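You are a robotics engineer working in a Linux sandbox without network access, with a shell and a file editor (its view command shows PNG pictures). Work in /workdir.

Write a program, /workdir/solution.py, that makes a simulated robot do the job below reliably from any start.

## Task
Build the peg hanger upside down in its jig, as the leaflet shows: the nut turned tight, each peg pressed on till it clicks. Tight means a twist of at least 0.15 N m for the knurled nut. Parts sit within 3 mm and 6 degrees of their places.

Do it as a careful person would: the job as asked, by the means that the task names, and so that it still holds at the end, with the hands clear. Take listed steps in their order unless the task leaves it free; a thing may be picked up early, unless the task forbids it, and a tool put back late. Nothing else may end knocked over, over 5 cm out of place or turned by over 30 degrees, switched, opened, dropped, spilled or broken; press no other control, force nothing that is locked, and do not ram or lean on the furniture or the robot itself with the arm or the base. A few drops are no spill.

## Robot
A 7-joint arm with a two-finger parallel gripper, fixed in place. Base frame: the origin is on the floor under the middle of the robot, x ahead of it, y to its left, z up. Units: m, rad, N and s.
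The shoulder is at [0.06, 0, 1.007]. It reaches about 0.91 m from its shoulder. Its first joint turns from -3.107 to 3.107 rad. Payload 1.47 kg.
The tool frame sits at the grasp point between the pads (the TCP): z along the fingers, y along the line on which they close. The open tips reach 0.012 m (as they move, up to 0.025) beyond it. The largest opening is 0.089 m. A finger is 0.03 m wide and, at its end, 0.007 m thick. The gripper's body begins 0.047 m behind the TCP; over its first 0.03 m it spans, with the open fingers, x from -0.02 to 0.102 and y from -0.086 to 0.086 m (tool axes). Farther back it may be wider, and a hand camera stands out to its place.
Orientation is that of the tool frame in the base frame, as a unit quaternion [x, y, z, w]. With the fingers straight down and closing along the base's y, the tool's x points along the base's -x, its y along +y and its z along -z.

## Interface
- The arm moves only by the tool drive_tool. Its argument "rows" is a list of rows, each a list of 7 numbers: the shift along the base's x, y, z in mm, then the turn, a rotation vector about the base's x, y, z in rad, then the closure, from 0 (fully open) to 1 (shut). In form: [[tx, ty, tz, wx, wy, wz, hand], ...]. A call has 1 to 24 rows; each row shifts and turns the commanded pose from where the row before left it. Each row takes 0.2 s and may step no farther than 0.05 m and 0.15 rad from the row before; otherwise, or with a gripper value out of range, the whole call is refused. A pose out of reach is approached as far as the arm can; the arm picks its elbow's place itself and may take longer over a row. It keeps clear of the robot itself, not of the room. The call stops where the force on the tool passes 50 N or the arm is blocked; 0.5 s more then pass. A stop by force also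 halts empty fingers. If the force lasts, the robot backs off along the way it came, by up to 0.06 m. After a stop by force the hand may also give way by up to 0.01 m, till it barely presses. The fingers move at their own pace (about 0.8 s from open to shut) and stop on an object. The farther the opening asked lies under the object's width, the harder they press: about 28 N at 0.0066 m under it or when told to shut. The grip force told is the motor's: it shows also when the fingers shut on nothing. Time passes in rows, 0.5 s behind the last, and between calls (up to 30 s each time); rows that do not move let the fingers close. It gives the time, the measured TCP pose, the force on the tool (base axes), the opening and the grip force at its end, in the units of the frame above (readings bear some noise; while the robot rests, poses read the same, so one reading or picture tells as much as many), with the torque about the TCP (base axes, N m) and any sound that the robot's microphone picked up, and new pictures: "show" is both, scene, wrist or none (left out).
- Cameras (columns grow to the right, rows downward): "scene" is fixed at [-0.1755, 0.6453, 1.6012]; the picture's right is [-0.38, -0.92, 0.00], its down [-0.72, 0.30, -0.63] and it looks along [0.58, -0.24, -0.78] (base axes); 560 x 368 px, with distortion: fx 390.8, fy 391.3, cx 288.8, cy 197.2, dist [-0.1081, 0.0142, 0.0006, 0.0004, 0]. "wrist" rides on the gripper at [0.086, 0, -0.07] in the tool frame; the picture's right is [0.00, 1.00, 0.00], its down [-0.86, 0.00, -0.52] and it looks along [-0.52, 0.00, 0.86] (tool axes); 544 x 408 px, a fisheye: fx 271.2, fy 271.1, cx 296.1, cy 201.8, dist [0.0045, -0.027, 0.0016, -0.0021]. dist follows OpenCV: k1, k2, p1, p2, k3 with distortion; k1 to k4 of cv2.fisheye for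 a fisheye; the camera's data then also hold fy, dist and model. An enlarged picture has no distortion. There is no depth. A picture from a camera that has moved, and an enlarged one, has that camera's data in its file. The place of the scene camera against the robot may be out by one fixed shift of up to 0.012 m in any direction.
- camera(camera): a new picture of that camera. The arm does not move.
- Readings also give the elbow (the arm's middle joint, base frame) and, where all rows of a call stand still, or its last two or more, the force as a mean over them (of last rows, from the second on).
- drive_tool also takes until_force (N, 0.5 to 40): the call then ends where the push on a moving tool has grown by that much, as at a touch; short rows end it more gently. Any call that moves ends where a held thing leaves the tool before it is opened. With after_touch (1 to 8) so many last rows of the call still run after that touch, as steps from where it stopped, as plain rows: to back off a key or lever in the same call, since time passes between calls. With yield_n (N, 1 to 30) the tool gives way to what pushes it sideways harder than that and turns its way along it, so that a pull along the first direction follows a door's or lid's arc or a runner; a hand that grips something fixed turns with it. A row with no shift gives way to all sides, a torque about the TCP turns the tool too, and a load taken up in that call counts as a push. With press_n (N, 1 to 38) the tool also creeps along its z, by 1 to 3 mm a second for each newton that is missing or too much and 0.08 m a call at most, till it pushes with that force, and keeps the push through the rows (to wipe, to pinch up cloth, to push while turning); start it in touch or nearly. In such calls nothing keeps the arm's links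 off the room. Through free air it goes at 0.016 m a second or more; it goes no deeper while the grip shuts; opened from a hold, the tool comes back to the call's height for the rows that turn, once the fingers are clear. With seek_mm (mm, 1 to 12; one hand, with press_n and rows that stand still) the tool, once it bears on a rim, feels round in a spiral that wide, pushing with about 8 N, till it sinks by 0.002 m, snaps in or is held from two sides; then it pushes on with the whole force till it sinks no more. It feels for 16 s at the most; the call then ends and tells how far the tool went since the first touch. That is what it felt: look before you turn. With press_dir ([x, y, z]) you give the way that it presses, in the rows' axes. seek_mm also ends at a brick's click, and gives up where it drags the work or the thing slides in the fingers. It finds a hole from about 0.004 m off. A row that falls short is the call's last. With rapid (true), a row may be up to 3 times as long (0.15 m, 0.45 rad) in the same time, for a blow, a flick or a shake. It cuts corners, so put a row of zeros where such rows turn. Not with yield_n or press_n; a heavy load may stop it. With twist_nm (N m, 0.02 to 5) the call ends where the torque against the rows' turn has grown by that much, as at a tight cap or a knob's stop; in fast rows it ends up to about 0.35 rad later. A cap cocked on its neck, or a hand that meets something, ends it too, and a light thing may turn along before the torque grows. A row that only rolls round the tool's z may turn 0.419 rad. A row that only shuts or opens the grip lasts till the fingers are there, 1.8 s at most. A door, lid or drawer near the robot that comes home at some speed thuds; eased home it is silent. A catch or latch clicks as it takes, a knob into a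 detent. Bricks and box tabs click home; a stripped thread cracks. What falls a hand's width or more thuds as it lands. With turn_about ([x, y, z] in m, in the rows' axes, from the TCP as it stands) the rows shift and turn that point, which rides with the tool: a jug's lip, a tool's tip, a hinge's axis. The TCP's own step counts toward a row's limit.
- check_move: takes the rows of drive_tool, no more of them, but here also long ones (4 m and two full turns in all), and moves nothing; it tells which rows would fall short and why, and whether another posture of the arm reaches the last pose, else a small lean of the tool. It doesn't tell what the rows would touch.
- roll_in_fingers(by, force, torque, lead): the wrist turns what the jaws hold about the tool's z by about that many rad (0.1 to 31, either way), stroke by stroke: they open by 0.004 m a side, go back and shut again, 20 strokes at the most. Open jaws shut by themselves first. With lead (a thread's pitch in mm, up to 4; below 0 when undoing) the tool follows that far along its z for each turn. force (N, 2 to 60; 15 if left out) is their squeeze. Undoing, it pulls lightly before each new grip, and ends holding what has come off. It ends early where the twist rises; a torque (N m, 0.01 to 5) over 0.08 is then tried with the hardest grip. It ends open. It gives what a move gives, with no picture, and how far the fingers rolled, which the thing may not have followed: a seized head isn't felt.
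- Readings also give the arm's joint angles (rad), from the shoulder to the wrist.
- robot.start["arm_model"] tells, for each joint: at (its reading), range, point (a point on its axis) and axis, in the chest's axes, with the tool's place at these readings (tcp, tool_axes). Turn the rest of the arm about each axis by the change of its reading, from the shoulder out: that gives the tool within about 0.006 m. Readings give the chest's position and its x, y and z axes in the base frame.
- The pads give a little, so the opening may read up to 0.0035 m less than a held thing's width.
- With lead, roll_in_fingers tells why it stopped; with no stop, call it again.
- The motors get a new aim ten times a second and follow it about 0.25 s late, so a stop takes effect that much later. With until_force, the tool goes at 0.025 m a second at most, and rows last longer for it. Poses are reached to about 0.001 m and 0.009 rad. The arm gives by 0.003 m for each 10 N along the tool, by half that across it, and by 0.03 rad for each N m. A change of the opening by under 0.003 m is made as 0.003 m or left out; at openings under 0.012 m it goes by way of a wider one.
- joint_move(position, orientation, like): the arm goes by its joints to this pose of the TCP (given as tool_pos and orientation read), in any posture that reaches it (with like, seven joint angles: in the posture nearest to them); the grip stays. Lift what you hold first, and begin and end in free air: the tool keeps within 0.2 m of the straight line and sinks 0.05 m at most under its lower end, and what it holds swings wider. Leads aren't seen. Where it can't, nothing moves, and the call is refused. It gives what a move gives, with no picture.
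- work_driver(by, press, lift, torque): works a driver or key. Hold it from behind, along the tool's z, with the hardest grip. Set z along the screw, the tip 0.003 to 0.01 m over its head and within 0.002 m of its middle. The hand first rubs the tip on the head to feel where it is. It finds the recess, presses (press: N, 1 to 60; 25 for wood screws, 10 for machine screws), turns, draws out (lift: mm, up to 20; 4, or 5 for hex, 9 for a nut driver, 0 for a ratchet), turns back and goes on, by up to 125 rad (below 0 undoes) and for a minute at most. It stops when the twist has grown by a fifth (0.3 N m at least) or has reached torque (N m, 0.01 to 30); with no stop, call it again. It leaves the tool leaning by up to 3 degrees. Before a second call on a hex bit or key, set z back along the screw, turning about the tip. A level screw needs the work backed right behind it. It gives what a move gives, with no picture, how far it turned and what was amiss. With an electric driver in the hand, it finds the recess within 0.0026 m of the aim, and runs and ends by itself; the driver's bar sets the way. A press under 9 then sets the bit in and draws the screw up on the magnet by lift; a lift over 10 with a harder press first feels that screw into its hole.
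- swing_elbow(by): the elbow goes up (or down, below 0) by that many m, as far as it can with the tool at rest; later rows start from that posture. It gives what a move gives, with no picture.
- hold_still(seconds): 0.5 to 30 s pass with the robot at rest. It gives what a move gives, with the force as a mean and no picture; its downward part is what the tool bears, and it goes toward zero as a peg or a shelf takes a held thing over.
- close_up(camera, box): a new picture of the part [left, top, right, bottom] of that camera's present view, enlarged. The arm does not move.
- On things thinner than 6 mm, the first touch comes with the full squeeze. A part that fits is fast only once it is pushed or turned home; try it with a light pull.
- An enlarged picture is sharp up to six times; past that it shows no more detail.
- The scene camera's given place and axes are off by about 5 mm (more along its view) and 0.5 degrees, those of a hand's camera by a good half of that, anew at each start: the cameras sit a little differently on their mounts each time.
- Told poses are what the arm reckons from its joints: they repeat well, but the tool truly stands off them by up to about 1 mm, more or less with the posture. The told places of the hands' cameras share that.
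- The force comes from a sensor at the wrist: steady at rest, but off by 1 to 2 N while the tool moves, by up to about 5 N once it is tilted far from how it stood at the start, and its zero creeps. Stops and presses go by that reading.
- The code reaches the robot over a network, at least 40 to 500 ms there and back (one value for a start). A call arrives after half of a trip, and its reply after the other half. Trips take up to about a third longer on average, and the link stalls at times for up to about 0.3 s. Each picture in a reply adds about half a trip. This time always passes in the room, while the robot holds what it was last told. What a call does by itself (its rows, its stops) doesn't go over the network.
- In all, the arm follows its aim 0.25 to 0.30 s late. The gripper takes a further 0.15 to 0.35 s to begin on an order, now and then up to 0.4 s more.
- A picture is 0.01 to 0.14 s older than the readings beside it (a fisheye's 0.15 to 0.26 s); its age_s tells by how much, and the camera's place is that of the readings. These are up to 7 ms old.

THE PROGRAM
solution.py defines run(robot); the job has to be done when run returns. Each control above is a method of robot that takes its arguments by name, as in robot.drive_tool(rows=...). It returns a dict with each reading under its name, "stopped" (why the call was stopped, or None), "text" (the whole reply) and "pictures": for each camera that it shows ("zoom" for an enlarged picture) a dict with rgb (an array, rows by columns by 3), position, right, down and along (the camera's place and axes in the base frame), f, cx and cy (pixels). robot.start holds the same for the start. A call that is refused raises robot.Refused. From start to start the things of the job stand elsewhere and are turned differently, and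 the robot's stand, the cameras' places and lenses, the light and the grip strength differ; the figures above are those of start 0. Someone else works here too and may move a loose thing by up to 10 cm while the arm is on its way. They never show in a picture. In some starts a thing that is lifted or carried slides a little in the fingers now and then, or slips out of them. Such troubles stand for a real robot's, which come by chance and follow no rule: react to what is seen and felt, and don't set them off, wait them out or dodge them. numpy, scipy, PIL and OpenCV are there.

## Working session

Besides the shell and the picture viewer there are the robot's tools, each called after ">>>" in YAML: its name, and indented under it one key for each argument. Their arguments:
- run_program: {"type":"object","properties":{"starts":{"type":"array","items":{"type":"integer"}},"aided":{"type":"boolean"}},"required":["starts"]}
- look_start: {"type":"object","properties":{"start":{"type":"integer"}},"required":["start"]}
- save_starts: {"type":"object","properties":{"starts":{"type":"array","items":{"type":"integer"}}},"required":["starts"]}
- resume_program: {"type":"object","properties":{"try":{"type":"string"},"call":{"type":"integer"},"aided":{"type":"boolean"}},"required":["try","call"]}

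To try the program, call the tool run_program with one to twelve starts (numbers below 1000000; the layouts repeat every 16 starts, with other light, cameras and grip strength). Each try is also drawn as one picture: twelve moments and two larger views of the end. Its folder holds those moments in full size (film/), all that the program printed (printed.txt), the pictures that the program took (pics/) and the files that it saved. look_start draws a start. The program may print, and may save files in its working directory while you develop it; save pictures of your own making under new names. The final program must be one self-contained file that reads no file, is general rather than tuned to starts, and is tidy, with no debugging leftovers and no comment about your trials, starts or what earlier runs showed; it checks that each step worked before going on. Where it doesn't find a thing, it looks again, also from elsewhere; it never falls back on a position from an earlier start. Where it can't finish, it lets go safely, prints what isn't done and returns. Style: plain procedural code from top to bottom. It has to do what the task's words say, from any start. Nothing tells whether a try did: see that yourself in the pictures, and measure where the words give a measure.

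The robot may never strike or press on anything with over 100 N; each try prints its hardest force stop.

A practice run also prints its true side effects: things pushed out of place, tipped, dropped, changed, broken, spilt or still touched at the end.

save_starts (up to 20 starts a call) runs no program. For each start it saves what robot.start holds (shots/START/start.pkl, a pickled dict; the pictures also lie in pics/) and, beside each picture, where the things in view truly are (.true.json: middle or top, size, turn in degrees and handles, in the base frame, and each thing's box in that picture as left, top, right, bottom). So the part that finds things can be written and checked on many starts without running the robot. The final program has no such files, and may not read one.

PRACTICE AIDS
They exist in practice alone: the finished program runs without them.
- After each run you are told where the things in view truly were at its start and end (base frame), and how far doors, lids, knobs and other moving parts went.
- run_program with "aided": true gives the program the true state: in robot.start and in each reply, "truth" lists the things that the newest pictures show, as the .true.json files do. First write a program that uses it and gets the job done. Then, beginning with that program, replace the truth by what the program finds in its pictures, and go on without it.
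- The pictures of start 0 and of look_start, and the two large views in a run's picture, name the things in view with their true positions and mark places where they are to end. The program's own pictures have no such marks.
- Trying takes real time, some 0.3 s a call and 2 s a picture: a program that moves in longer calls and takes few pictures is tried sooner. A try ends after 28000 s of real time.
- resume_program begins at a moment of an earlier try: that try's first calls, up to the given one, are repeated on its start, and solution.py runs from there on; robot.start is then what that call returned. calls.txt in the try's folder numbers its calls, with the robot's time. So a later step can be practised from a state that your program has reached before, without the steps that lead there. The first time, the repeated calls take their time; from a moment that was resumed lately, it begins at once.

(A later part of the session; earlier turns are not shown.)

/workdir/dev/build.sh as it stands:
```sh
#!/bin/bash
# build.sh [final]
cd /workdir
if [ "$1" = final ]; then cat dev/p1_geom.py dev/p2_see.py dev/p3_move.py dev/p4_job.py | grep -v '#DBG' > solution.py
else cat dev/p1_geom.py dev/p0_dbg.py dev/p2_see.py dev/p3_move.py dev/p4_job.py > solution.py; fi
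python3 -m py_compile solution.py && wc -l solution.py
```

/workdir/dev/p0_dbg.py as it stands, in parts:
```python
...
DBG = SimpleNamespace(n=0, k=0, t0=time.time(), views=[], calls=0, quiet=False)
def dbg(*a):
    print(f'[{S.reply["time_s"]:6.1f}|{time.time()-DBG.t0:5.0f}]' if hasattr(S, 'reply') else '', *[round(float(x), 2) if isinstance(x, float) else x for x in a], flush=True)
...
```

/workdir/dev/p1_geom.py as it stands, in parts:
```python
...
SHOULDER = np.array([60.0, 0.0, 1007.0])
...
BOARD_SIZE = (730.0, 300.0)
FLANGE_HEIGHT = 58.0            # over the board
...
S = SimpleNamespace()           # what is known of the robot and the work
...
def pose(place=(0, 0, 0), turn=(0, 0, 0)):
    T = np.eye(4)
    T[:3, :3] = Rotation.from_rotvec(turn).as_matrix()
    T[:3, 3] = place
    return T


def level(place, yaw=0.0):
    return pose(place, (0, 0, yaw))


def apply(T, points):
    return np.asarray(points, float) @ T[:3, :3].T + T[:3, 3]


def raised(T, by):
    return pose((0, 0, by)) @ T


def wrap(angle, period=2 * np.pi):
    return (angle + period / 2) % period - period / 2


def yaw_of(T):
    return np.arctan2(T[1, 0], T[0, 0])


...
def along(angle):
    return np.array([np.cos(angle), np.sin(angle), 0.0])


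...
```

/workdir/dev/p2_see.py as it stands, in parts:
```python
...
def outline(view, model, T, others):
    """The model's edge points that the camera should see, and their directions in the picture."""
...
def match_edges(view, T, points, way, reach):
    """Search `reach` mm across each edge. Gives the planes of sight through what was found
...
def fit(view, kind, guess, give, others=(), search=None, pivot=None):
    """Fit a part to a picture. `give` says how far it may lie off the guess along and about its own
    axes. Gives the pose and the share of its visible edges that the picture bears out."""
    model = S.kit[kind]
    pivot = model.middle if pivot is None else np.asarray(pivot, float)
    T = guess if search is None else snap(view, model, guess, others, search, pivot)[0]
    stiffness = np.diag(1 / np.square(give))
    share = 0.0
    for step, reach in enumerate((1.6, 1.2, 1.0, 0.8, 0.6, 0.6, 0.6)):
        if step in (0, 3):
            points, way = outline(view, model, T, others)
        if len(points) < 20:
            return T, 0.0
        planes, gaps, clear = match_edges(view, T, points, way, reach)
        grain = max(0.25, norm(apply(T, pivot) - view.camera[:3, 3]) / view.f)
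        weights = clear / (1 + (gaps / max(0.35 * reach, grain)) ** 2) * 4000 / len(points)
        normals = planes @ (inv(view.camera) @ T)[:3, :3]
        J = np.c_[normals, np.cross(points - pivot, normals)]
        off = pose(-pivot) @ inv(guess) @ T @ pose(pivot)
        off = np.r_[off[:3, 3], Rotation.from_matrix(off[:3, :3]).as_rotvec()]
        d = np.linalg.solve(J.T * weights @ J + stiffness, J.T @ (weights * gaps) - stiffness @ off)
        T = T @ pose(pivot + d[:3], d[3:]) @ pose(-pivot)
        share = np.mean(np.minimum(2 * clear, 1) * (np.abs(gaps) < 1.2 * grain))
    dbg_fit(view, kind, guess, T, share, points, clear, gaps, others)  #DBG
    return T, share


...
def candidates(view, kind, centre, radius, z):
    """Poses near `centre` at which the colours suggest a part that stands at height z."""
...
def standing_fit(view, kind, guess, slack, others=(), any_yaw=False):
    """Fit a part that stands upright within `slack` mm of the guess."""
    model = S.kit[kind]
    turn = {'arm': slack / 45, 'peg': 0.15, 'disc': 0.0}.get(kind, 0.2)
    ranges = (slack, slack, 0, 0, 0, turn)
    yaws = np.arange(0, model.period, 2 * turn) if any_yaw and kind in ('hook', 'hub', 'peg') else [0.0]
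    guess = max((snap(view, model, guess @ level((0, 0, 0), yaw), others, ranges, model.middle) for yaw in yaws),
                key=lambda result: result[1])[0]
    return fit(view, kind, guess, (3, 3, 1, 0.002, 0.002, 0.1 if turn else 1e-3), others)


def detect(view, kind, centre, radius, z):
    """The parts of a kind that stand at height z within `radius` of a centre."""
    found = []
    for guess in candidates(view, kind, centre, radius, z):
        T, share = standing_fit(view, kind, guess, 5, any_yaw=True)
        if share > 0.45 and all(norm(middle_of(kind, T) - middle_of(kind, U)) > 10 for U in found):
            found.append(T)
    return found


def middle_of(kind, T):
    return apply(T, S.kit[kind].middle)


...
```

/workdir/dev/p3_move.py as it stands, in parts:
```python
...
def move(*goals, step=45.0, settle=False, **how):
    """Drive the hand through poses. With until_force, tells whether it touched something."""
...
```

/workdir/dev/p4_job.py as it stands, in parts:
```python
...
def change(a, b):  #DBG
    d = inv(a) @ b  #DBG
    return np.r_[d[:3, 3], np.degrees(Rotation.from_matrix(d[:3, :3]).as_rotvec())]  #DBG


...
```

```bash
cd /workdir && cat dev/p4_job.py
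```

```text
# ---------------------------------------------------------------- finding the jig and the parts

def flange_in(view, guess):
    """Where the hook's flange lies, by the place and size of its white spot."""
    mask = (colour_mask(view, 'grey') > 0.5).astype(np.uint8)
    _, labels, stats, centres = cv2.connectedComponentsWithStats(mask)
    for T in sorted(candidates(view, 'hook', guess[:3, 3], 130, guess[2, 3]), key=lambda T: norm(T[:3, 3] - guess[:3, 3])):
        u, v = pixels(view, T[:3, 3]).astype(int)
        spot = labels[v, u]
        ray = np.r_[(centres[spot] - view.centre) / view.f, 1]
        depth = 20.5 * view.f * np.sqrt(np.pi * abs(view.camera[2, :3] @ ray) / stats[spot, cv2.CC_STAT_AREA])
        place = apply(view.camera, depth * ray)
        if spot and abs(place[2] - guess[2, 3]) < 90:
            return level(place, yaw_of(guess))
    return None


def solve_mount(sightings):
    """The hook's pose and the wrist camera's true seat that best explain all sightings of the hook."""
    def unpack(x):
        return S.hook @ level(x[:3], x[3] / 100), pose(LENS + x[4:7], x[7:] / 100) @ pose(-LENS)

    def misfit(x):
        hook, mount = unpack(x)
        parts = [w * (apply(inv(view.tool @ mount @ view.told) @ hook, points) * planes).sum(1)
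                 for view, points, planes, w in sightings]
        return np.concatenate(parts + [x[4:7] / 30, x[7:] / 5])

    S.hook, S.mount = unpack(least_squares(misfit, np.zeros(10), loss='soft_l1', f_scale=0.3).x)


def find_jig():
    """Find the hook in its jig, and calibrate the wrist camera on it from several sides."""
    for attempt in range(4):
        picture = S.robot.camera(camera='scene')['pictures']['scene'] if attempt else S.robot.start['pictures']['scene']
        board = board_in_scene(picture)
        guess = raised(board, FLANGE_HEIGHT)
        out = bearing(guess[:3, 3])
        S.skyline = guess[2, 3] + 120
        travel(hand_pose(guess[:3, 3] + (0, 0, 230) - 50 * along(out), out + (0, 0.8, -0.8, 1.6)[attempt]), FULL_OPENING)
        S.hook = flange_in(photograph(guess[:3, 3], 150), guess)
        if S.hook is not None:
            break
    else:
        raise GiveUp('the jig was not found')
    dbg('first hook', S.hook[:3, 3])  #DBG
    note(S.robot.swing_elbow(by=0.3))
    S.skyline = S.hook[2, 3] + STEM_TOP + 8
    sightings = []
    for twist, pitch, back, height in ((-0.6, 0, 60, 130), (-2.2, 0, 0, 100), (-0.8, 0.35, 0, 95),
                                       (0.6, -0.35, 30, 100), (2.0, 0, 40, 95)):
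        heading = out + twist
        place = S.hook[:3, 3] + (0, 0, height) - back * along(heading)
        move(hand_pose(place, heading, pitch * along(heading + np.pi / 2)), settle=True)
        view = photograph(apply(S.hook, (0, 0, 15)), 48)
        T = S.hook
        for guess in candidates(view, 'hook', T[:3, 3], 30, T[2, 3])[:len(sightings) == 0]:
            T = level(guess[:3, 3], yaw_of(T))
        T = snap(view, S.kit['hook'], T, (), (8, 8, 8 if not sightings else 0, 0, 0, 0), np.zeros(3))[0]
        T, share = fit(view, 'hook', T, (5, 5, 10, 0.01, 0.01, 0.05), search=(2, 2, 3, 0, 0, 0))
        if share > 0.4:
            points, way = outline(view, S.kit['hook'], T, ())
            planes, _, clear = match_edges(view, T, points, way, 0.6)
            sightings.append((view, points, planes, np.sqrt(clear * 30 / len(points))))
            solve_mount(sightings)
        dbg('hook', S.hook[:3, 3], np.degrees(yaw_of(S.hook)), 'mount', apply(S.mount, LENS) - LENS, Rotation.from_matrix(S.mount[:3, :3]).as_rotvec() * 100)  #DBG
    if len(sightings) < 4:
        raise Setback('the hook could not be measured')
    S.board = raised(S.hook, -FLANGE_HEIGHT)
    S.board = level(S.board[:3, 3], yaw_of(S.hook) + wrap(yaw_of(board) - yaw_of(S.hook), np.pi / 2) * 0)


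def survey(centre, kinds):
    """Look down on the board round a place and update the list of loose parts there."""
    out = bearing(centre)
    heading = out + wrap(yaw_of(S.board) - out, np.pi)
    goal = hand_pose(centre + (0, 0, 240) - 25 * along(heading), heading)
    while not within_reach(goal):
        goal = pose(-10 * along(out)) @ goal
    travel(goal, FULL_OPENING)
    view = photograph(centre, 185)
    for kind in kinds:
        found = detect(view, kind, centre, 170, S.board[2, 3])
        S.loose[kind] = found + [T for T in S.loose[kind] if np.abs(middle_of(kind, T) - centre).max() > 170]
        dbg('survey', kind, [(*np.round(middle_of(kind, T)[:2]).tolist(), round(np.degrees(yaw_of(T)))) for T in found])  #DBG


def survey_board(kinds):
    ends = [apply(S.board, (u, 0, 0)) for u in (-260, 260)]
    for centre in sorted(ends, key=lambda c: norm(c - S.tool[:3, 3])):
        survey(centre, kinds)


# ---------------------------------------------------------------- picking up

GRIPS = {   # where the fingertips go in the part's frame, its width there, and the opening to come with
    'hub': ((0, 0, 17.5), 26.0, 44.0),
    'arm': ((38, -8.5, 2.5), 9.0, 24.0),
    'disc': ((0, 0, 5.0), 35.0, 54.0),
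    'nut': ((0, 0, 2.5), 32.5, 50.0),
    'peg': ((0, 0, 36.0), 11.6, 30.0)}


def obstacles(but):
    """Points on the things that the hand must keep off."""
    ring = np.vstack([circle(r, FLANGE_HEIGHT + HUB_FLOOR, 72) for r in RING_RADII])
    leaflet = [(u, side * (185 + 0.5 * z), z) for u in range(-220, 221, 20) for z in range(0, 240, 20)
               for side in [np.sign(S.board[:3, 1] @ (S.board[:3, 3] - SHOULDER))]]
    things = [apply(T, S.kit[kind].points[::12]) for kind in S.loose for T in S.loose[kind] if T is not but]
    things += [apply(T, S.kit[kind].points[::12]) for kind, T in S.built]
    return np.vstack([apply(S.board, ring), apply(S.board, leaflet)] + things)


def clearance(hand, opening, points):
    """How near the hand comes to any of the points on its way down to a pose."""
    x, y, z = apply(inv(hand), points).T
    y = np.abs(y)
    edge = opening / 2
    gaps = [np.maximum.reduce([x0 - x, x - x1, y0 - y, y - y1, z - z1]) for x0, x1, y0, y1, z1 in (
        (-15, 15, edge - 8, edge + 7, TIP), (-15, 15, 0, edge + 14, TIP - 11), (-20, 20, 0, edge + 28, TIP - 34),
        (-20, 102, 0, 86, -47))]
    return np.min(gaps)


def plan_grip(kind, T):
    """The hand pose to take a part with: clear of its neighbours, in reach, and with little turning."""
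    tips, _, opening = GRIPS[kind]
    if kind == 'arm':
        chord = arm_line(tips[0] - 15) - arm_line(tips[0] + 15)
        headings = [yaw_of(T) + np.arctan2(chord[1], chord[0])]
    elif kind == 'peg':
        headings = yaw_of(T) + np.arange(2) * np.pi
    else:
        headings = yaw_of(T) + np.arange(16) * np.pi / 8
    tips = apply(T, tips)
    out = bearing(tips)
    points = obstacles(T)
    options = []
    for heading in headings:
        axis = along(out - np.pi / 2)
        if kind != 'arm':
            axis = along(heading + np.pi / 2) * np.sign(axis @ along(heading + np.pi / 2))
        for lean in np.arange(0, 0.5, 0.03):
            hand = hand_pose(tips + (0, 0, 15 * np.sin(lean)), heading, lean * axis) @ pose((0, 0, -TIP))
            if within_reach(hand):
                room = clearance(hand, opening, points)
                cost = abs(wrap(heading - out) - S.roll) + 0.5 * abs(wrap(heading - out)) + 20 * lean + max(0, 8 - room)
                options.append((cost, room, hand))
                break
    if not options:
        raise Setback(f'the {kind} is out of reach')
    _, room, hand = min(options, key=lambda option: option[0])
    dbg('   grip', kind, 'room', room, 'lean', norm(hand_angles(hand)[1]))  #DBG
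    return hand


def forget(kind, T):
    S.loose[kind] = [U for U in S.loose[kind] if U is not T]


def pick(kind):
    """Take the nearest loose part of a kind."""
    if not S.loose[kind]:
        survey_board(list(S.loose))
    if not S.loose[kind]:
        raise Setback(f'no loose {kind} is to be seen')
    old = min(S.loose[kind], key=lambda T: norm(middle_of(kind, T)[:2] - SHOULDER[:2]))
    _, width, opening = GRIPS[kind]
    hand = plan_grip(kind, old)
    look = hand @ pose((-35, 0, -48))
    while not within_reach(look):
        look = pose(-5 * along(bearing(look[:3, 3]))) @ look
    travel(look, opening)
    view = photograph(middle_of(kind, old), {'nut': 32, 'peg': 40, 'arm': 62}.get(kind, 54))
    near = [(S.kit[k], U) for k in S.loose for U in S.loose[k] if U is not old and norm(U[:3, 3] - old[:3, 3]) < 80]
    T, share = standing_fit(view, kind, old, 5, near)
    forget(kind, old)
    if share < 0.45 or colour_score(view, colour_mask(view, S.kit[kind].colour), S.kit[kind], T[None])[0] < 0.4:
        survey(middle_of(kind, old) * (1, 1, 0) + (0, 0, S.board[2, 3]), list(S.loose))
        raise Setback(f'the {kind} is no longer where it was')
    hand = plan_grip(kind, T)
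    move(hand @ pose((0, 0, -40)), hand @ pose((0, 0, -22)))
    if move(hand, step=4, until_force=5) and norm(S.tool[:3, 3] - hand[:3, 3]) > 4:
        raise Setback(f'the fingers met something on the way to the {kind}')
    if S.reply['stopped']:
        move(raised(S.aim, 1.5))
    set_opening(0)
    dbg('   gripped', S.opening, S.reply['grasp_force'], S.force)  #DBG
    if not width - 5 < S.opening < width + 3:
        set_opening(opening)
        raise Setback(f'the fingers did not close on the {kind}')
    S.kind, S.held = kind, inv(S.tool) @ T
    S.held[1, 3] -= apply(S.held, GRIPS[kind][0])[1]
    if kind in ('disc', 'nut'):
        S.held = S.held @ level((0, 0, 0), wrap(yaw_of(S.held), S.kit[kind].period or 1e-9) * 0)
    move(S.aim @ pose((0, 0, -10)), step=5) if False else None


def measure_hold(view, others=()):
    """Measure how the part lies in the fingers; it may have slid."""
    guess = view.tool @ S.held
    pivot = apply(inv(S.held), (0, 0, TIP - 8))
    firm, share = fit(view, S.kind, guess, (0.4, 0.4, 0.5, 0.015, 0.015, 0.03), others, pivot=pivot)
    sideways = np.abs(S.held[1, :3])
    search = (*(7 * (sideways < 0.9)), *(0.2 * (sideways > 0.4)))
    slid, slid_share = fit(view, S.kind, guess, (8, 8, 8, 0.3, 0.3, 0.1), others, search, pivot)
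    dbg('   hold firm', share, change(guess, firm), 'slid', slid_share, change(guess, slid), 'opening', S.opening)  #DBG
    if slid_share > share + 0.08:
        firm, share = slid, slid_share
    if share < 0.35:
        raise Setback(f'the {S.kind} cannot be made out in the fingers')
    S.held = inv(view.tool) @ firm


def change(a, b):  #DBG
    d = inv(a) @ b  #DBG
    return np.r_[d[:3, 3], np.degrees(Rotation.from_matrix(d[:3, :3]).as_rotvec())]  #DBG


def hand_for(seat):
    """The hand pose that puts the held part at a seat, or at one that is alike and turns the wrist less."""
    period = S.kit[S.kind].period
    if S.kind in ('disc', 'nut'):
        period = np.pi / 8
    hands = [seat @ level((0, 0, 0), yaw) @ inv(S.held) for yaw in np.arange(0, 2 * np.pi - 0.01, period)]
    return min(hands, key=lambda T: abs(wrap(hand_angles(T)[0] - bearing(T[:3, 3])) - S.roll))


def built(*kinds):
    return [(S.kit[kind], T) for kind, T in S.built if kind in kinds]


def set_down(seat, lead_in, force):
    """Lower the held part onto its seat, which it begins to meet `lead_in` mm above."""
    hand = hand_for(seat)
    line_up(raised(hand, lead_in + 2.5), S.held[:3, 3])
    lower(lead_in + 5, force, 1.5 if lead_in < 20 else 2.5)
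    gap = (S.tool @ S.held)[2, 3] - seat[2, 3]
    dbg('   set_down gap', gap, 'lateral', ((S.tool @ S.held)[:3, 3] - seat[:3, 3])[:2], 'force', S.force, S.reply['stopped'])  #DBG
    if gap > 2.0:
        drive([[0] * 6] * 3, press_n=8, seek_mm=3)
        S.aim = S.tool
        dbg(S.reply['text'])  #DBG
        lower((S.tool @ S.held)[2, 3] - seat[2, 3] + 2.5, force)
        gap = (S.tool @ S.held)[2, 3] - seat[2, 3]
        dbg('   after seek gap', gap, 'lateral', ((S.tool @ S.held)[:3, 3] - seat[:3, 3])[:2], 'force', S.force, S.reply['stopped'])  #DBG
    if gap > 2.0:
        move(raised(S.aim, lead_in + 8 - gap), step=5)
        raise Setback(f'the {S.kind} did not go down')


# ---------------------------------------------------------------- the steps of the leaflet

def fit_hub():
    if S.held is None:
        pick('hub')
    travel(raised(hand_for(S.hook), STEM_TOP + 12))
    measure_hold(photograph(apply(S.tool @ S.held, (0, 0, 10)), 50))
    set_down(S.hook, STEM_TOP, 7)
    let_go(35)
    S.hub, share = fit(photograph(apply(S.hook, (0, 0, 10)), 50), 'hub', S.hook, (2, 2, 3, 0.03, 0.03, 0.1),
                       search=(2, 2, 0, 0, 0, 0.1))
    dbg('   hub', share, change(S.hook, S.hub))  #DBG
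    S.built.append(('hub', S.hub))


def arm_seat(slot):
    return S.hub @ level((0, 0, HUB_FLOOR), slot * np.pi / 4) @ level((PIN_RADIUS, 0, 0), ARM_SWEEP)


def fit_arm(slot):
    if S.held is None:
        pick('arm')
        if norm(hand_angles(S.tool)[1]) > 0.02:
            spot = S.free_spot
            travel(raised(hand_for(spot), 20))
            measure_hold(photograph(apply(S.tool @ S.held, (12, 0, 8)), 34))
            move(raised(hand_for(spot), 6))
            lower(12, 4)
            let_go(30)
            S.loose['arm'].append(spot)
            pick('arm')
        if S.free_spot is None:
            S.free_spot = level((S.tool @ S.held)[:3, 3], yaw_of(S.tool @ S.held))
    travel(raised(hand_for(arm_seat(slot)), 24))
    view = photograph(apply(arm_seat(slot), (-10, 0, 15)), 50)
    measure_hold(view)
    held = (S.kit['arm'], S.tool @ S.held)
    hub, share = fit(view, 'hub', S.hub, (1, 1, 1, 0.004, 0.004, 0.05), built('arm') + [held], (1.5, 1.5, 0, 0, 0, 0.07))
    dbg('   hub', share, change(S.hub, hub))  #DBG
    if share > 0.4:
        S.hub = hub
    set_down(arm_seat(slot), 12, 5)
    let_go(28)
    seat = arm_seat(slot)
    T, share = fit(photograph(apply(seat, (35, 0, 8)), 55), 'arm', seat, (1, 1, 4, 0.05, 0.1, 0.1), built('hub', 'arm'),
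                   pivot=(0, 0, 8))
    dbg('   arm', share, change(seat, T))  #DBG
    S.built.append(('arm', T))
    S.arms[slot] = T


def fit_disc():
    if S.held is None:
        pick('disc')
    seat = S.hub @ pose((0, 0, HUB_FLOOR + ARM_HEIGHT))
    travel(raised(hand_for(seat), 38))
    measure_hold(photograph(apply(S.tool @ S.held, (0, 0, 5)), 50))
    set_down(seat, 17, 7)
    let_go(35)
    T, share = fit(photograph(seat[:3, 3], 50), 'disc', seat, (2, 2, 4, 0.05, 0.05, 0.001))
    dbg('   disc', share, change(seat, T))  #DBG
    S.built.append(('disc', T))


def fit_nut():
    if S.held is None:
        pick('nut')
    top = S.hook @ pose((0, 0, STEM_TOP))
    travel(raised(hand_for(top), 10))
    measure_hold(photograph(apply(S.tool @ S.held, (0, 0, 0)), 32))
    line_up(raised(hand_for(top), 2.5), S.held[:3, 3])
    lower(10, 5, 1)
    dbg('   nut touch', change(top, S.tool @ S.held), S.force, S.reply['stopped'])  #DBG
    held, S.held = S.held, None
    for _ in range(4):
        note(S.robot.roll_in_fingers(by=31, force=20, torque=NUT_TORQUE, lead=THREAD_PITCH))
        S.aim = S.tool
        dbg(S.reply['text'], change(top, S.tool @ held))  #DBG
        if S.reply['stopped']:
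            break
    S.closure = 1 - 50 / FULL_OPENING
    move(raised(S.aim, 35), step=15, settle=True)
    seat = S.hub @ pose((0, 0, 33))
    T, share = fit(photograph(seat[:3, 3], 40), 'nut', seat, (2, 2, 8, 0.05, 0.05, 0.3), search=(1, 1, 8, 0, 0, 0.2))
    dbg('   nut', share, change(seat, T))  #DBG
    S.built.append(('nut', T))
    S.skyline = S.hook[2, 3] + 90


def peg_seat(slot):
    return level(apply(S.arms[slot], (ARM_LENGTH, 0, ARM_HEIGHT)), yaw_of(S.arms[slot]) - ARM_SWEEP)


def fit_peg(slot):
    if S.held is None:
        pick('peg')
    travel(raised(hand_for(peg_seat(slot)), 20) @ pose((-24, 0, 0)))
    view = photograph((apply(S.tool @ S.held, (0, 0, 25)) + peg_seat(slot)[:3, 3]) / 2, 45)
    measure_hold(view)
    T, share = fit(view, 'arm', S.arms[slot], (1, 3, 1, 0.004, 0.004, 0.03), built('peg', 'disc') + [(S.kit['peg'], S.tool @ S.held)],
                   (2, 5, 0, 0, 0, 0), (ARM_LENGTH, 0, ARM_HEIGHT))
    dbg('   stud', share, change(S.arms[slot] @ pose((ARM_LENGTH, 0, 0)), T @ pose((ARM_LENGTH, 0, 0))))  #DBG
    if share > 0.4:
        S.arms[slot] = T
    seat = peg_seat(slot)
    line_up(raised(hand_for(seat), 11.5), S.held[:3, 3])
    for force in (6, 15, 15, 15):  #DBG
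        lower(14, force, 1)
        dbg('   peg', change(seat, S.tool @ S.held), S.force, S.reply['text'].split('chest axes')[1][50:])  #DBG
        if 'click' in S.reply['text']:
            break
    else:
        drive([[0] * 6] * 5, press_n=36, seek_mm=2)
        dbg('   peg', change(seat, S.tool @ S.held), S.force, S.reply['text'].split('chest axes')[1][50:])  #DBG
        S.aim = S.tool
    let_go(48)
    T, share = fit(photograph(apply(seat, (0, 0, 30)), 45), 'peg', seat, (1, 1, 5, 0.05, 0.05, 0.1), search=(1, 1, 8, 0, 0, 0))
    dbg('   peg', share, change(seat, T))  #DBG
    S.built.append(('peg', T))


def attempt(name, step, *args):
    """Do a step, and try again after a setback."""
    for _ in range(4):
        dbg('==', name, *args)  #DBG
        try:
            return step(*args)
        except Setback as setback:
            print(f'{name}: {setback}')
            dbg_trouble()  #DBG
    raise GiveUp(f'{name} failed again and again')


def run(robot):
    S.robot, S.kit = robot, make_kit()
    S.loose = {kind: [] for kind in GRIPS}
    S.built, S.arms = [], {}
    S.held = S.kind = S.free_spot = None
    S.closure, S.mount = 0.0, np.eye(4)
    note(robot.start)
    S.aim = S.tool
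    S.lens = inv(S.tool) @ camera_pose(robot.start['pictures']['wrist'])
    try:
        attempt('finding the jig', find_jig)
        survey_board(list(S.loose))
        attempt('hub', fit_hub)
        slots = sorted(range(8), key=lambda k: wrap(yaw_of(arm_seat(k)) + np.pi - bearing(S.hook[:3, 3])))
        for slot in slots:
            attempt('arm', fit_arm, slot)
        attempt('disc', fit_disc)
        attempt('nut', fit_nut)
        for slot in slots:
            attempt('peg', fit_peg, slot)
        move(raised(S.aim, 60))
    except GiveUp as reason:
        print(f'Not finished: {reason}')
```

View /workdir/start0/pics/000_scene.png

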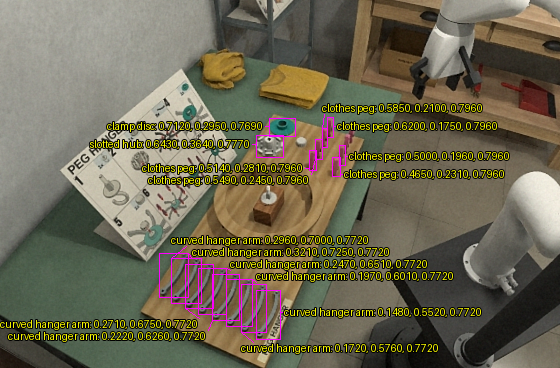

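```bash
cd /workdir && cat dev/t_det.py dev/t_board.py dev/col.py dev/mont.py; ls runs/006_start5 runs/006_start5/pics runs/007_start5 runs/007_start5/pics; cat runs/007_start5/printed.txt | head -50
```

```text
import sys,time,pickle,json; sys.path.insert(0,'dev')
exec(open('solution.py').read())
S.kit=make_kit(); DBG.quiet=True
D=pickle.load(open('runs/006_start5/data.pkl','rb')); he=np.array(json.load(open('dev/state.json'))['he'])
S.mount=pose(LENS+he[:3],he[3:]/100)@pose(-LENS)
def V(i):
    d=D[i]; v=view_of(d['pic']); v.tool=pose(np.array(d['pos'])*1000,Rotation.from_quat(d['q']).as_rotvec()); v.told=inv(v.tool)@v.camera; v.camera=v.tool@S.mount@v.told; v.fingers=(shape(finger_solids(89),50),v.tool); return v
print(flange_in(V(8),level((480,40,840),0))[:3,3])
for i,kind,c,r in ((8,'arm',(460,286),170),(9,'peg',(400,-230),170),(9,'hub',(500,-230),170),(9,'nut',(500,-230),170),(9,'disc',(500,-230),170),(33,'arm',(414,286),60),(29,'peg',(412,-165),60),(12,'hub',(562,-197),50),(23,'nut',(478,-247),30),(19,'disc',(562,-295),30)):
    v=V(i); t=time.time(); cs=candidates(v,kind,c,r,761); t1=time.time()-t
    print(i,kind,len(cs),round(t1,2))
    for g in cs:
        t=time.time(); T,s=standing_fit(v,kind,g,5,any_yaw=True); print('   ',middle_of(kind,g),middle_of(kind,T),round(np.degrees(yaw_of(T)),1),round(s,2),round(time.time()-t,2))
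import sys,time,pickle; sys.path.insert(0,'dev')
exec(open('dev/p1_geom.py').read()+open('dev/p2_see.py').read())
from col import frame
t=time.time(); S.kit=make_kit(); print(time.time()-t,{k:len(m.points) for k,m in S.kit.items()})
for i in range(16):
    s=pickle.load(open(f'shots/{i}/start.pkl','rb')); o,u,v=frame(i); t=time.time()
    B,sc=board_in_scene(s['pictures']['scene'])
    print(i,np.round(B[:3,3]-o),round(np.degrees(wrap(yaw_of(B)-np.arctan2(u[1],u[0]),np.pi)),1),round(sc,2),round(time.time()-t,1), np.round(o))
import pickle,json,numpy as np,cv2,sys
def proj(c,P):
    P=np.atleast_2d(P)-c['position']*1000
    C=np.stack([P@c['right'],P@c['down'],P@c['along']],-1); k=c['dist']
    if c['model']=='fisheye':
        r=np.hypot(C[...,0],C[...,1]);t=np.arctan2(r,C[...,2]);s=t*(1+k[0]*t**2+k[1]*t**4+k[2]*t**6+k[3]*t**8)/r
    else:
        r2=(C[...,0]**2+C[...,1]**2)/C[...,2]**2; s=(1+k[0]*r2+k[1]*r2**2)/C[...,2]
    return np.stack([c['f']*C[...,0]*s+c['cx'],c['fy']*C[...,1]*s+c['cy']],-1)
def frame(i):
    t=[t for t in json.load(open(f'shots/{i}/pics/000_scene.true.json'))['things'] if t['name']=='slotted hub'][0]
    a=np.radians(t['yaw']);u=np.array([np.cos(a),np.sin(a),0]);v=np.array([-np.sin(a),np.cos(a),0])
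    o=np.array(t['centre'])*1000-222*u-102*v;o[2]=761
    return o,u,v
if __name__=='__main__':
  for cam in('scene','wrist'):
    for i in range(16):
        c=pickle.load(open(f'shots/{i}/start.pkl','rb'))['pictures'][cam];o,u,v=frame(i)
        x=np.log(cv2.blur(c['rgb'].astype(np.float32),(2,2))+12);L=x.mean(2);A=x[...,0]-x[...,2];B=x[...,0]+x[...,2]-2*x[...,1]
        s=''
        for n,p in dict(wood=(170,0,0),green=(0,-190,-18),nut=(272,18,16),disc=(320,72,3),block=(35,0,55),peg=(190,-48,55)).items():
            q=proj(c,o+p[0]*u+p[1]*v+[0,0,p[2]])[0].round().astype(int)
            if 0<=q[0]<L.shape[1] and 0<=q[1]<L.shape[0]: s+=f'{n} {L[q[1],q[0]]:.1f} {A[q[1],q[0]]:5.2f} {B[q[1],q[0]]:5.2f} | '
        print(cam,i,s)
  c=pickle.load(open('shots/7/start.pkl','rb'))['pictures']['scene'];o,u,v=frame(7)
  ims=[]
  for z in (0,-18):
    gx,gy=np.meshgrid(np.arange(-500,500),np.arange(400,-300,-1))
    uv=proj(c,o+gx[...,None]*u+gy[...,None]*v+[0,0,z]).astype(np.float32)
    im=cv2.remap(c['rgb'],uv[...,0],uv[...,1],cv2.INTER_CUBIC)
    for k in range(0,1000,50): cv2.line(im,(k,0),(k,700),(255,255,0),1);cv2.putText(im,str(k-500),(k,10),0,.35,(255,255,255));cv2.line(im,(0,k),(1000,k),(255,255,0),1);cv2.putText(im,str(400-k),(0,k),0,.35,(255,255,255))
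    ims.append(im)
  cv2.imwrite('pics/a.png',np.hstack(ims)[...,::-1])
import sys
from PIL import Image, ImageDraw
out, cols, size, rot = sys.argv[1], int(sys.argv[2]), int(sys.argv[3]), int(sys.argv[4])
fs = sys.argv[5:]
W = Image.new('RGB', (size*cols, size*((len(fs)+cols-1)//cols)))
for i, f in enumerate(fs):
    im = Image.open(f).convert('RGB').rotate(rot)
    s = size/max(im.size); im = im.resize((int(im.size[0]*s), int(im.size[1]*s)), Image.LANCZOS)
    ImageDraw.Draw(im).text((3,3), f.split('/')[-1], fill=(255,255,0))
    W.paste(im, ((i%cols)*size, (i//cols)*size))
W.save(out)
runs/006_start5:
calls.txt
data.pkl
film
film.png
pics
printed.txt
solution.py

runs/006_start5/pics:
000_scene.json
000_scene.png
000_wrist.json
000_wrist.png
003_zoom.json
003_zoom.png
006_zoom.json
006_zoom.png
008_zoom.json
008_zoom.png
011_zoom.json
011_zoom.png
013_zoom.json
013_zoom.png
016_zoom.json
016_zoom.png
018_zoom.json
018_zoom.png
021_zoom.json
021_zoom.png
023_zoom.json
023_zoom.png
026_zoom.json
026_zoom.png
028_zoom.json
028_zoom.png
031_zoom.json
031_zoom.png
034_zoom.json
034_zoom.png
037_zoom.json
037_zoom.png
039_zoom.json
039_zoom.png
042_zoom.json
042_zoom.png
044_zoom.json
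044_zoom.png
047_zoom.json
047_zoom.png
049_zoom.json
049_zoom.png
052_zoom.json
052_zoom.png
054_zoom.json
054_zoom.png
057_zoom.json
057_zoom.png
059_zoom.json
059_zoom.png
063_zoom.json
063_zoom.png
065_zoom.json
065_zoom.png
068_zoom.json
068_zoom.png
070_zoom.json
070_zoom.png
073_zoom.json
073_zoom.png
075_zoom.json
075_zoom.png
078_zoom.json
078_zoom.png
080_zoom.json
080_zoom.png
083_zoom.json
083_zoom.png
088_zoom.json
088_zoom.png
090_zoom.json
090_zoom.png
093_zoom.json
093_zoom.png
095_zoom.json
095_zoom.png
097_zoom.json
097_zoom.png
100_zoom.json
100_zoom.png
102_zoom.json
102_zoom.png

runs/007_start5:
calls.txt
film
film.png
pics
printed.txt
solution.py

runs/007_start5/pics:
000_scene.json
000_scene.png
000_wrist.json
000_wrist.png
095_wrist.json
095_wrist.png
097_wrist.json
097_wrist.png
[0.4 0.  0. ] [-0.4  0.1  0. ] [0.707, 0.707, 0.001, 0.003] [0.278, -0.002, -0.606, 2.094, -0.002, 1.045, -1.899]
[0.8 0.  0. ] [0.6 0.6 0.1] [0.707, 0.707, 0.001, 0.003] [0.279, 0.002, -0.606, 2.089, 0.002, 1.045, -1.899]
[1.2 0.  0. ] [0.2 0.5 0.1] [0.707, 0.707, 0.001, 0.003] [0.279, 0.002, -0.606, 2.089, 0.002, 1.045, -1.899]
[1.6 0.  0. ] [-0.2  0.5  0.1] [0.707, 0.707, 0.001, 0.003] [0.279, 0.002, -0.606, 2.089, 0.002, 1.045, -1.899]
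[2. 0. 0.] [0.  0.  0.2] [0.707, 0.707, 0.001, 0.003] [0.278, 0.005, -0.606, 2.086, 0.005, 1.045, -1.901]
[2.4 0.  0. ] [-0.5  0.1  0. ] [0.707, 0.707, 0.001, 0.003] [0.278, 0.005, -0.606, 2.086, 0.003, 1.045, -1.901]
[2. 0. 0.] [-0.1  0.1  0.1] [0.707, 0.707, 0.001, 0.003] [0.278, 0.005, -0.606, 2.086, 0.003, 1.045, -1.901]
[1.6 0.  0. ] [0.3 0.1 0.1] [0.707, 0.707, 0.001, 0.003] [0.278, 0.005, -0.606, 2.086, 0.003, 1.045, -1.901]
[1.2 0.  0. ] [-0.   0.6 -0.1] [0.706, 0.708, 0.001, 0.003] [0.279, 0.002, -0.606, 2.089, 0.002, 1.045, -1.899]
[0.8 0.  0. ] [0.5 0.5 0.1] [0.707, 0.707, 0.001, 0.003] [0.279, 0.002, -0.606, 2.089, 0.002, 1.045, -1.899]
[0.4 0.  0. ] [0.8 0.5 0. ] [0.707, 0.707, 0.001, 0.003] [0.279, 0.002, -0.606, 2.089, 0.002, 1.045, -1.899]
[0. 0. 0.] [-0.2  0.2  0.1] [0.707, 0.707, 0.001, 0.003] [0.278, -0.003, -0.606, 2.094, -0.002, 1.045, -1.899]
[0.  0.4 0. ] [-0.1 -0.2  0.1] [0.707, 0.707, 0.001, 0.003] [0.278, -0.002, -0.606, 2.094, -0.002, 1.045, -1.899]
[0.  0.8 0. ] [ 0.5  0.1 -0.2] [0.706, 0.708, 0.001, 0.003] [0.279, -0.002, -0.604, 2.093, -0.002, 1.045, -1.897]
[0.  1.2 0. ] [ 0.4 -0.4 -0.2] [0.707, 0.707, 0.001, 0.003] [0.279, -0.002, -0.604, 2.093, 0.0, 1.045, -1.897]
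[0.  1.6 0. ] [-0.   0.9  0.1] [0.707, 0.707, 0.001, 0.003] [0.281, -0.005, -0.602, 2.096, -0.003, 1.044, -1.892]
[0. 2. 0.] [-0.1  0.4  0. ] [0.707, 0.707, 0.001, 0.003] [0.279, -0.005, -0.602, 2.096, -0.003, 1.044, -1.892]
[0.  2.4 0. ] [-0.1  0.   0. ] [0.707, 0.707, 0.001, 0.003] [0.279, -0.005, -0.602, 2.096, -0.003, 1.044, -1.892]
[0. 2. 0.] [-0.1  0.4  0. ] [0.707, 0.707, 0.001, 0.003] [0.279, -0.005, -0.602, 2.096, -0.003, 1.044, -1.892]
[0.  1.6 0. ] [-0.1  0.8  0. ] [0.707, 0.707, 0.001, 0.003] [0.279, -0.005, -0.602, 2.096, -0.003, 1.044, -1.892]
[0.  1.2 0. ] [ 0.2 -0.5 -0.1] [0.707, 0.707, 0.001, 0.003] [0.278, -0.002, -0.604, 2.093, 0.0, 1.045, -1.897]
[0.  0.8 0. ] [ 0.2  0.1 -0.1] [0.707, 0.707, 0.001, 0.003] [0.279, -0.002, -0.604, 2.094, -0.002, 1.045, -1.897]
[0.  0.4 0. ] [ 0.2  0.5 -0.1] [0.707, 0.707, 0.001, 0.003] [0.278, -0.002, -0.604, 2.094, -0.002, 1.045, -1.897]
[0. 0. 0.] [-0.3 -0.3  0. ] [0.707, 0.707, 0.001, 0.003] [0.278, -0.003, -0.606, 2.094, -0.002, 1.045, -1.899]
[0.  0.  0.4] [-0.3 -0.2 -0.4] [0.707, 0.707, 0.001, 0.003] [0.278, -0.003, -0.606, 2.094, -0.002, 1.045, -1.899]
[0.  0.  0.8] [-0.3 -0.   0.5] [0.707, 0.707, 0.001, 0.003] [0.278, -0.003, -0.604, 2.093, -0.002, 1.047, -1.897]
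[0.  0.  1.2] [-0.3 -0.  -0.1] [0.707, 0.707, 0.001, 0.003] [0.278, -0.003, -0.604, 2.093, -0.002, 1.047, -1.897]
[0.  0.  1.6] [-0.3 -0.1  0.5] [0.707, 0.707, 0.001, 0.003] [0.278, -0.005, -0.604, 2.091, -0.003, 1.051, -1.897]
[0. 0. 2.] [-0.3 -0.1 -0.1] [0.707, 0.707, 0.001, 0.003] [0.278, -0.005, -0.604, 2.091, -0.003, 1.051, -1.897]
[0.  0.  2.4] [-0.3 -0.1 -0.5] [0.707, 0.707, 0.001, 0.003] [0.278, -0.005, -0.604, 2.091, -0.003, 1.051, -1.897]
[0. 0. 2.] [-0.3 -0.1 -0.1] [0.707, 0.707, 0.001, 0.003] [0.278, -0.005, -0.604, 2.091, -0.003, 1.051, -1.897]
[0.  0.  1.6] [-0.3 -0.1  0.3] [0.707, 0.707, 0.001, 0.003] [0.278, -0.005, -0.604, 2.091, -0.003, 1.051, -1.897]
[0.  0.  1.2] [-0.3 -0.1  0.7] [0.707, 0.707, 0.001, 0.003] [0.278, -0.005, -0.604, 2.091, -0.003, 1.051, -1.897]
[0.  0.  0.8] [-0.4 -0.   0.1] [0.707, 0.707, 0.001, 0.003] [0.278, -0.003, -0.604, 2.093, -0.002, 1.047, -1.897]
[0.  0.  0.4] [-0.3 -0.   0.6] [0.707, 0.707, 0.001, 0.003] [0.278, -0.003, -0.604, 2.093, -0.002, 1.047, -1.897]
[0. 0. 0.] [-0.3  0.1 -0.4] [0.707, 0.707, 0.001, 0.003] [0.278, -0.002, -0.604, 2.094, -0.002, 1.044, -1.899]
[ 0.  0. -2.] [-0.2 -0.1 -0.2] [0.707, 0.707, 0.001, 0.003] [0.276, 0.0, -0.604, 2.098, 0.0, 1.038, -1.899]
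[ 0.  0. -4.] [-0.1 -0.1 -0.4] [0.707, 0.707, 0.001, 0.003] [0.276, 0.003, -0.604, 2.101, 0.003, 1.033, -1.901]
[ 0.  0. -6.] [ 0.1 -0.2  0.3] [0.707, 0.707, 0.001, 0.003] [0.276, 0.005, -0.604, 2.103, 0.003, 1.028, -1.902]
[ 0.  0. -8.] [-0.1 -0.1 -0. ] [0.707, 0.707, 0.001, 0.003] [0.274, 0.009, -0.604, 2.108, 0.005, 1.023, -1.904]
[  0.   0. -10.] [-0.3 -0.   0.5] [0.707, 0.707, 0.001, 0.003] [0.274, 0.009, -0.604, 2.11, 0.007, 1.018, -1.904]
[  0.   0. -12.] [-0.   0.1  0.4] [0.707, 0.707, 0.001, 0.003] [0.274, 0.012, -0.604, 2.115, 0.009, 1.012, -1.906]
[  0.   0. -14.] [ 0.1 -0.   0.1] [0.707, 0.707, 0.001, 0.003] [0.274, 0.016, -0.604, 2.119, 0.01, 1.005, -1.908]
[  0.   0. -16.] [-0.1  0.2  0.2] [0.707, 0.707, 0.001, 0.003] [0.272, 0.017, -0.604, 2.122, 0.012, 1.0, -1.909]
[  0.   0. -18.] [-0.3  0.2 -0. ] [0.707, 0.707, 0.001, 0.003] [0.272, 0.021, -0.604, 2.126, 0.014, 0.995, -1.911]
[  0.   0. -20.] [-0.   0.2 -0. ] [0.707, 0.707, 0.001, 0.002] [0.272, 0.024, -0.604, 2.129, 0.017, 0.99, -1.911]
0.3 0.062 0.2 49.8
0.5 0.0449 0.1 51.2
0.6 0.036 0.1 52.5
0.7 0.0267 0.0 53.8
```

```bash
cd /workdir && python3 - <<'E'
import re
p=open('dev/p2_see.py').read()
p=p.replace("""        weights = clear / (1 + (gaps / max(0.35 * reach, grain)) ** 2) * 4000 / len(points)
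""","""        weights = clear / (1 + (gaps / max(0.35 * reach, grain)) ** 2) * 250 / len(points) / grain ** 2
""")
p=p.replace("""    return fit(view, kind, guess, (3, 3, 1, 0.002, 0.002, 0.1 if turn else 1e-3), others)
""","""    T, share = fit(view, kind, guess, (3, 3, 0.3, 0.002, 0.002, 0.1 if turn else 1e-3), others)
    if kind == 'hub' and any_yaw:
        T = max((T, T @ level((0, 0, 0), np.pi / 4)), key=lambda U: bore_match(view, U))
    return T, share


def bore_match(view, T):
    \"\"\"How well the rim of a hub's square bore shows in a picture.\"\"\"
    points, way = outline(view, S.kit['hub'], T, ())
    rim = (np.abs(points[:, :2]).max(1) < 6) & (points[:, 2] > 32)
    if not rim.any():
        return 0.0
    _, gaps, clear = match_edges(view, T, points[rim], way[rim], 0.6)
    return np.mean(clear * np.exp(-(gaps / 0.4) ** 2))
""")
p=p.replace("""    for guess in candidates(view, kind, centre, radius, z):
        T, share = standing_fit(view, kind, guess, 5, any_yaw=True)
""","""    for guess in candidates(view, kind, centre, radius, z):
        if apply(inv(S.board), middle_of(kind, guess))[1] > BOARD_SIZE[1] / 2 + 15:
            continue                # a drawing on the leaflet
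        T, share = standing_fit(view, kind, guess, 5, any_yaw=True)
""")
open('dev/p2_see.py','w').write(p)
p=open('dev/p4_job.py').read()
p=p.replace("""    S.board = raised(S.hook, -FLANGE_HEIGHT)
    S.board = level(S.board[:3, 3], yaw_of(S.hook) + wrap(yaw_of(board) - yaw_of(S.hook), np.pi / 2) * 0)
""","""    S.board = raised(S.hook, -FLANGE_HEIGHT)
    if S.board[:3, 1] @ along(out) < 0:
        S.board = S.board @ level((0, 0, 0), np.pi)         # y points to the leaflet
""")
p=p.replace("""    leaflet = [(u, side * (185 + 0.5 * z), z) for u in range(-220, 221, 20) for z in range(0, 240, 20)
               for side in [np.sign(S.board[:3, 1] @ (S.board[:3, 3] - SHOULDER))]]
""","""    leaflet = [(u, 185 + 0.5 * z, z) for u in range(-220, 221, 20) for z in range(0, 240, 20)]
""")
p=p.replace("T, share = standing_fit(view, kind, old, 5, near)","T, share = standing_fit(view, kind, old, 6, near, any_yaw=True)\n    dbg('   close look', share, change(old, T))  #DBG")
p=p.replace("""    if kind in ('disc', 'nut'):
        S.held = S.held @ level((0, 0, 0), wrap(yaw_of(S.held), S.kit[kind].period or 1e-9) * 0)
    move(S.aim @ pose((0, 0, -10)), step=5) if False else None
""","")
open('dev/p4_job.py','w').write(p)
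E
dev/build.sh && python3 dev/t_det.py 2>&1 | head -80
```

```text
1050 solution.py
[460.91  24.03 810.92]
8 arm 2 0.15
    [630. 116. 774.] [627.49 117.36 774.03] -76.2 0.63 0.2
    [620. 132. 774.] [622.71 127.09 774.02] 104.5 0.42 0.12
9 peg 6 0.01
    [ 344. -214.  796.] [ 340.62 -213.32  796.01] 60.3 0.77 0.85
    [ 412. -214.  796.] [ 411.06 -213.47  796.04] 70.1 0.84 0.81
    [ 412. -166.  796.] [ 411.75 -164.01  795.98] 75.8 0.84 0.85
    [ 342. -164.  796.] [ 341.11 -162.54  796.01] 55.2 0.75 0.84
    [ 342. -314.  796.] [ 340.58 -314.18  795.94] 64.6 0.85 0.84
    [ 342. -264.  796.] [ 341.65 -264.16  795.92] 71.2 0.84 0.84
9 hub 1 0.02
    [ 564. -198.  769.] [ 562.67 -196.36  769.07] -0.5 0.86 0.73
9 nut 3 0.01
    [ 478. -248.  773.] [ 478.81 -245.43  773.1 ] -0.8 0.79 0.09
    [ 442. -270.  773.] [ 442. -270.  773.] 0.0 0.0 0.0
    [ 650. -168.  773.] [ 654.7  -173.9   772.99] 11.7 0.25 0.05
9 disc 1 0.01
    [ 562. -294.  763.] [ 562.78 -294.01  762.76] -0.0 0.9 0.06
33 arm 4 0.04
    [410. 280. 774.] [409.71 285.49 774.25] -88.1 0.92 0.15
    [444. 278. 774.] [444.93 284.8  773.63] -88.0 0.72 0.08
    [372. 280. 774.] [374.53 285.19 773.81] -88.1 0.92 0.12
    [434. 294. 774.] [433.19 290.47 774.02] 108.4 0.28 0.11
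29 peg 2 0.0
    [ 414. -167.  796.] [ 412.2  -164.89  796.16] 89.7 0.92 0.87
    [ 390. -167.  796.] [ 391.03 -164.66  795.65] 88.4 0.4 0.92
12 hub 1 0.01
    [ 564. -195.  769.] [ 562.07 -196.71  768.94] 90.0 0.85 0.68
23 nut 1 0.0
    [ 478. -249.  773.] [ 477.9  -246.85  773.1 ] -0.0 0.86 0.12
19 disc 1 0.0
    [ 562. -297.  763.] [ 562.08 -294.75  763.16] 0.0 0.97 0.07
```

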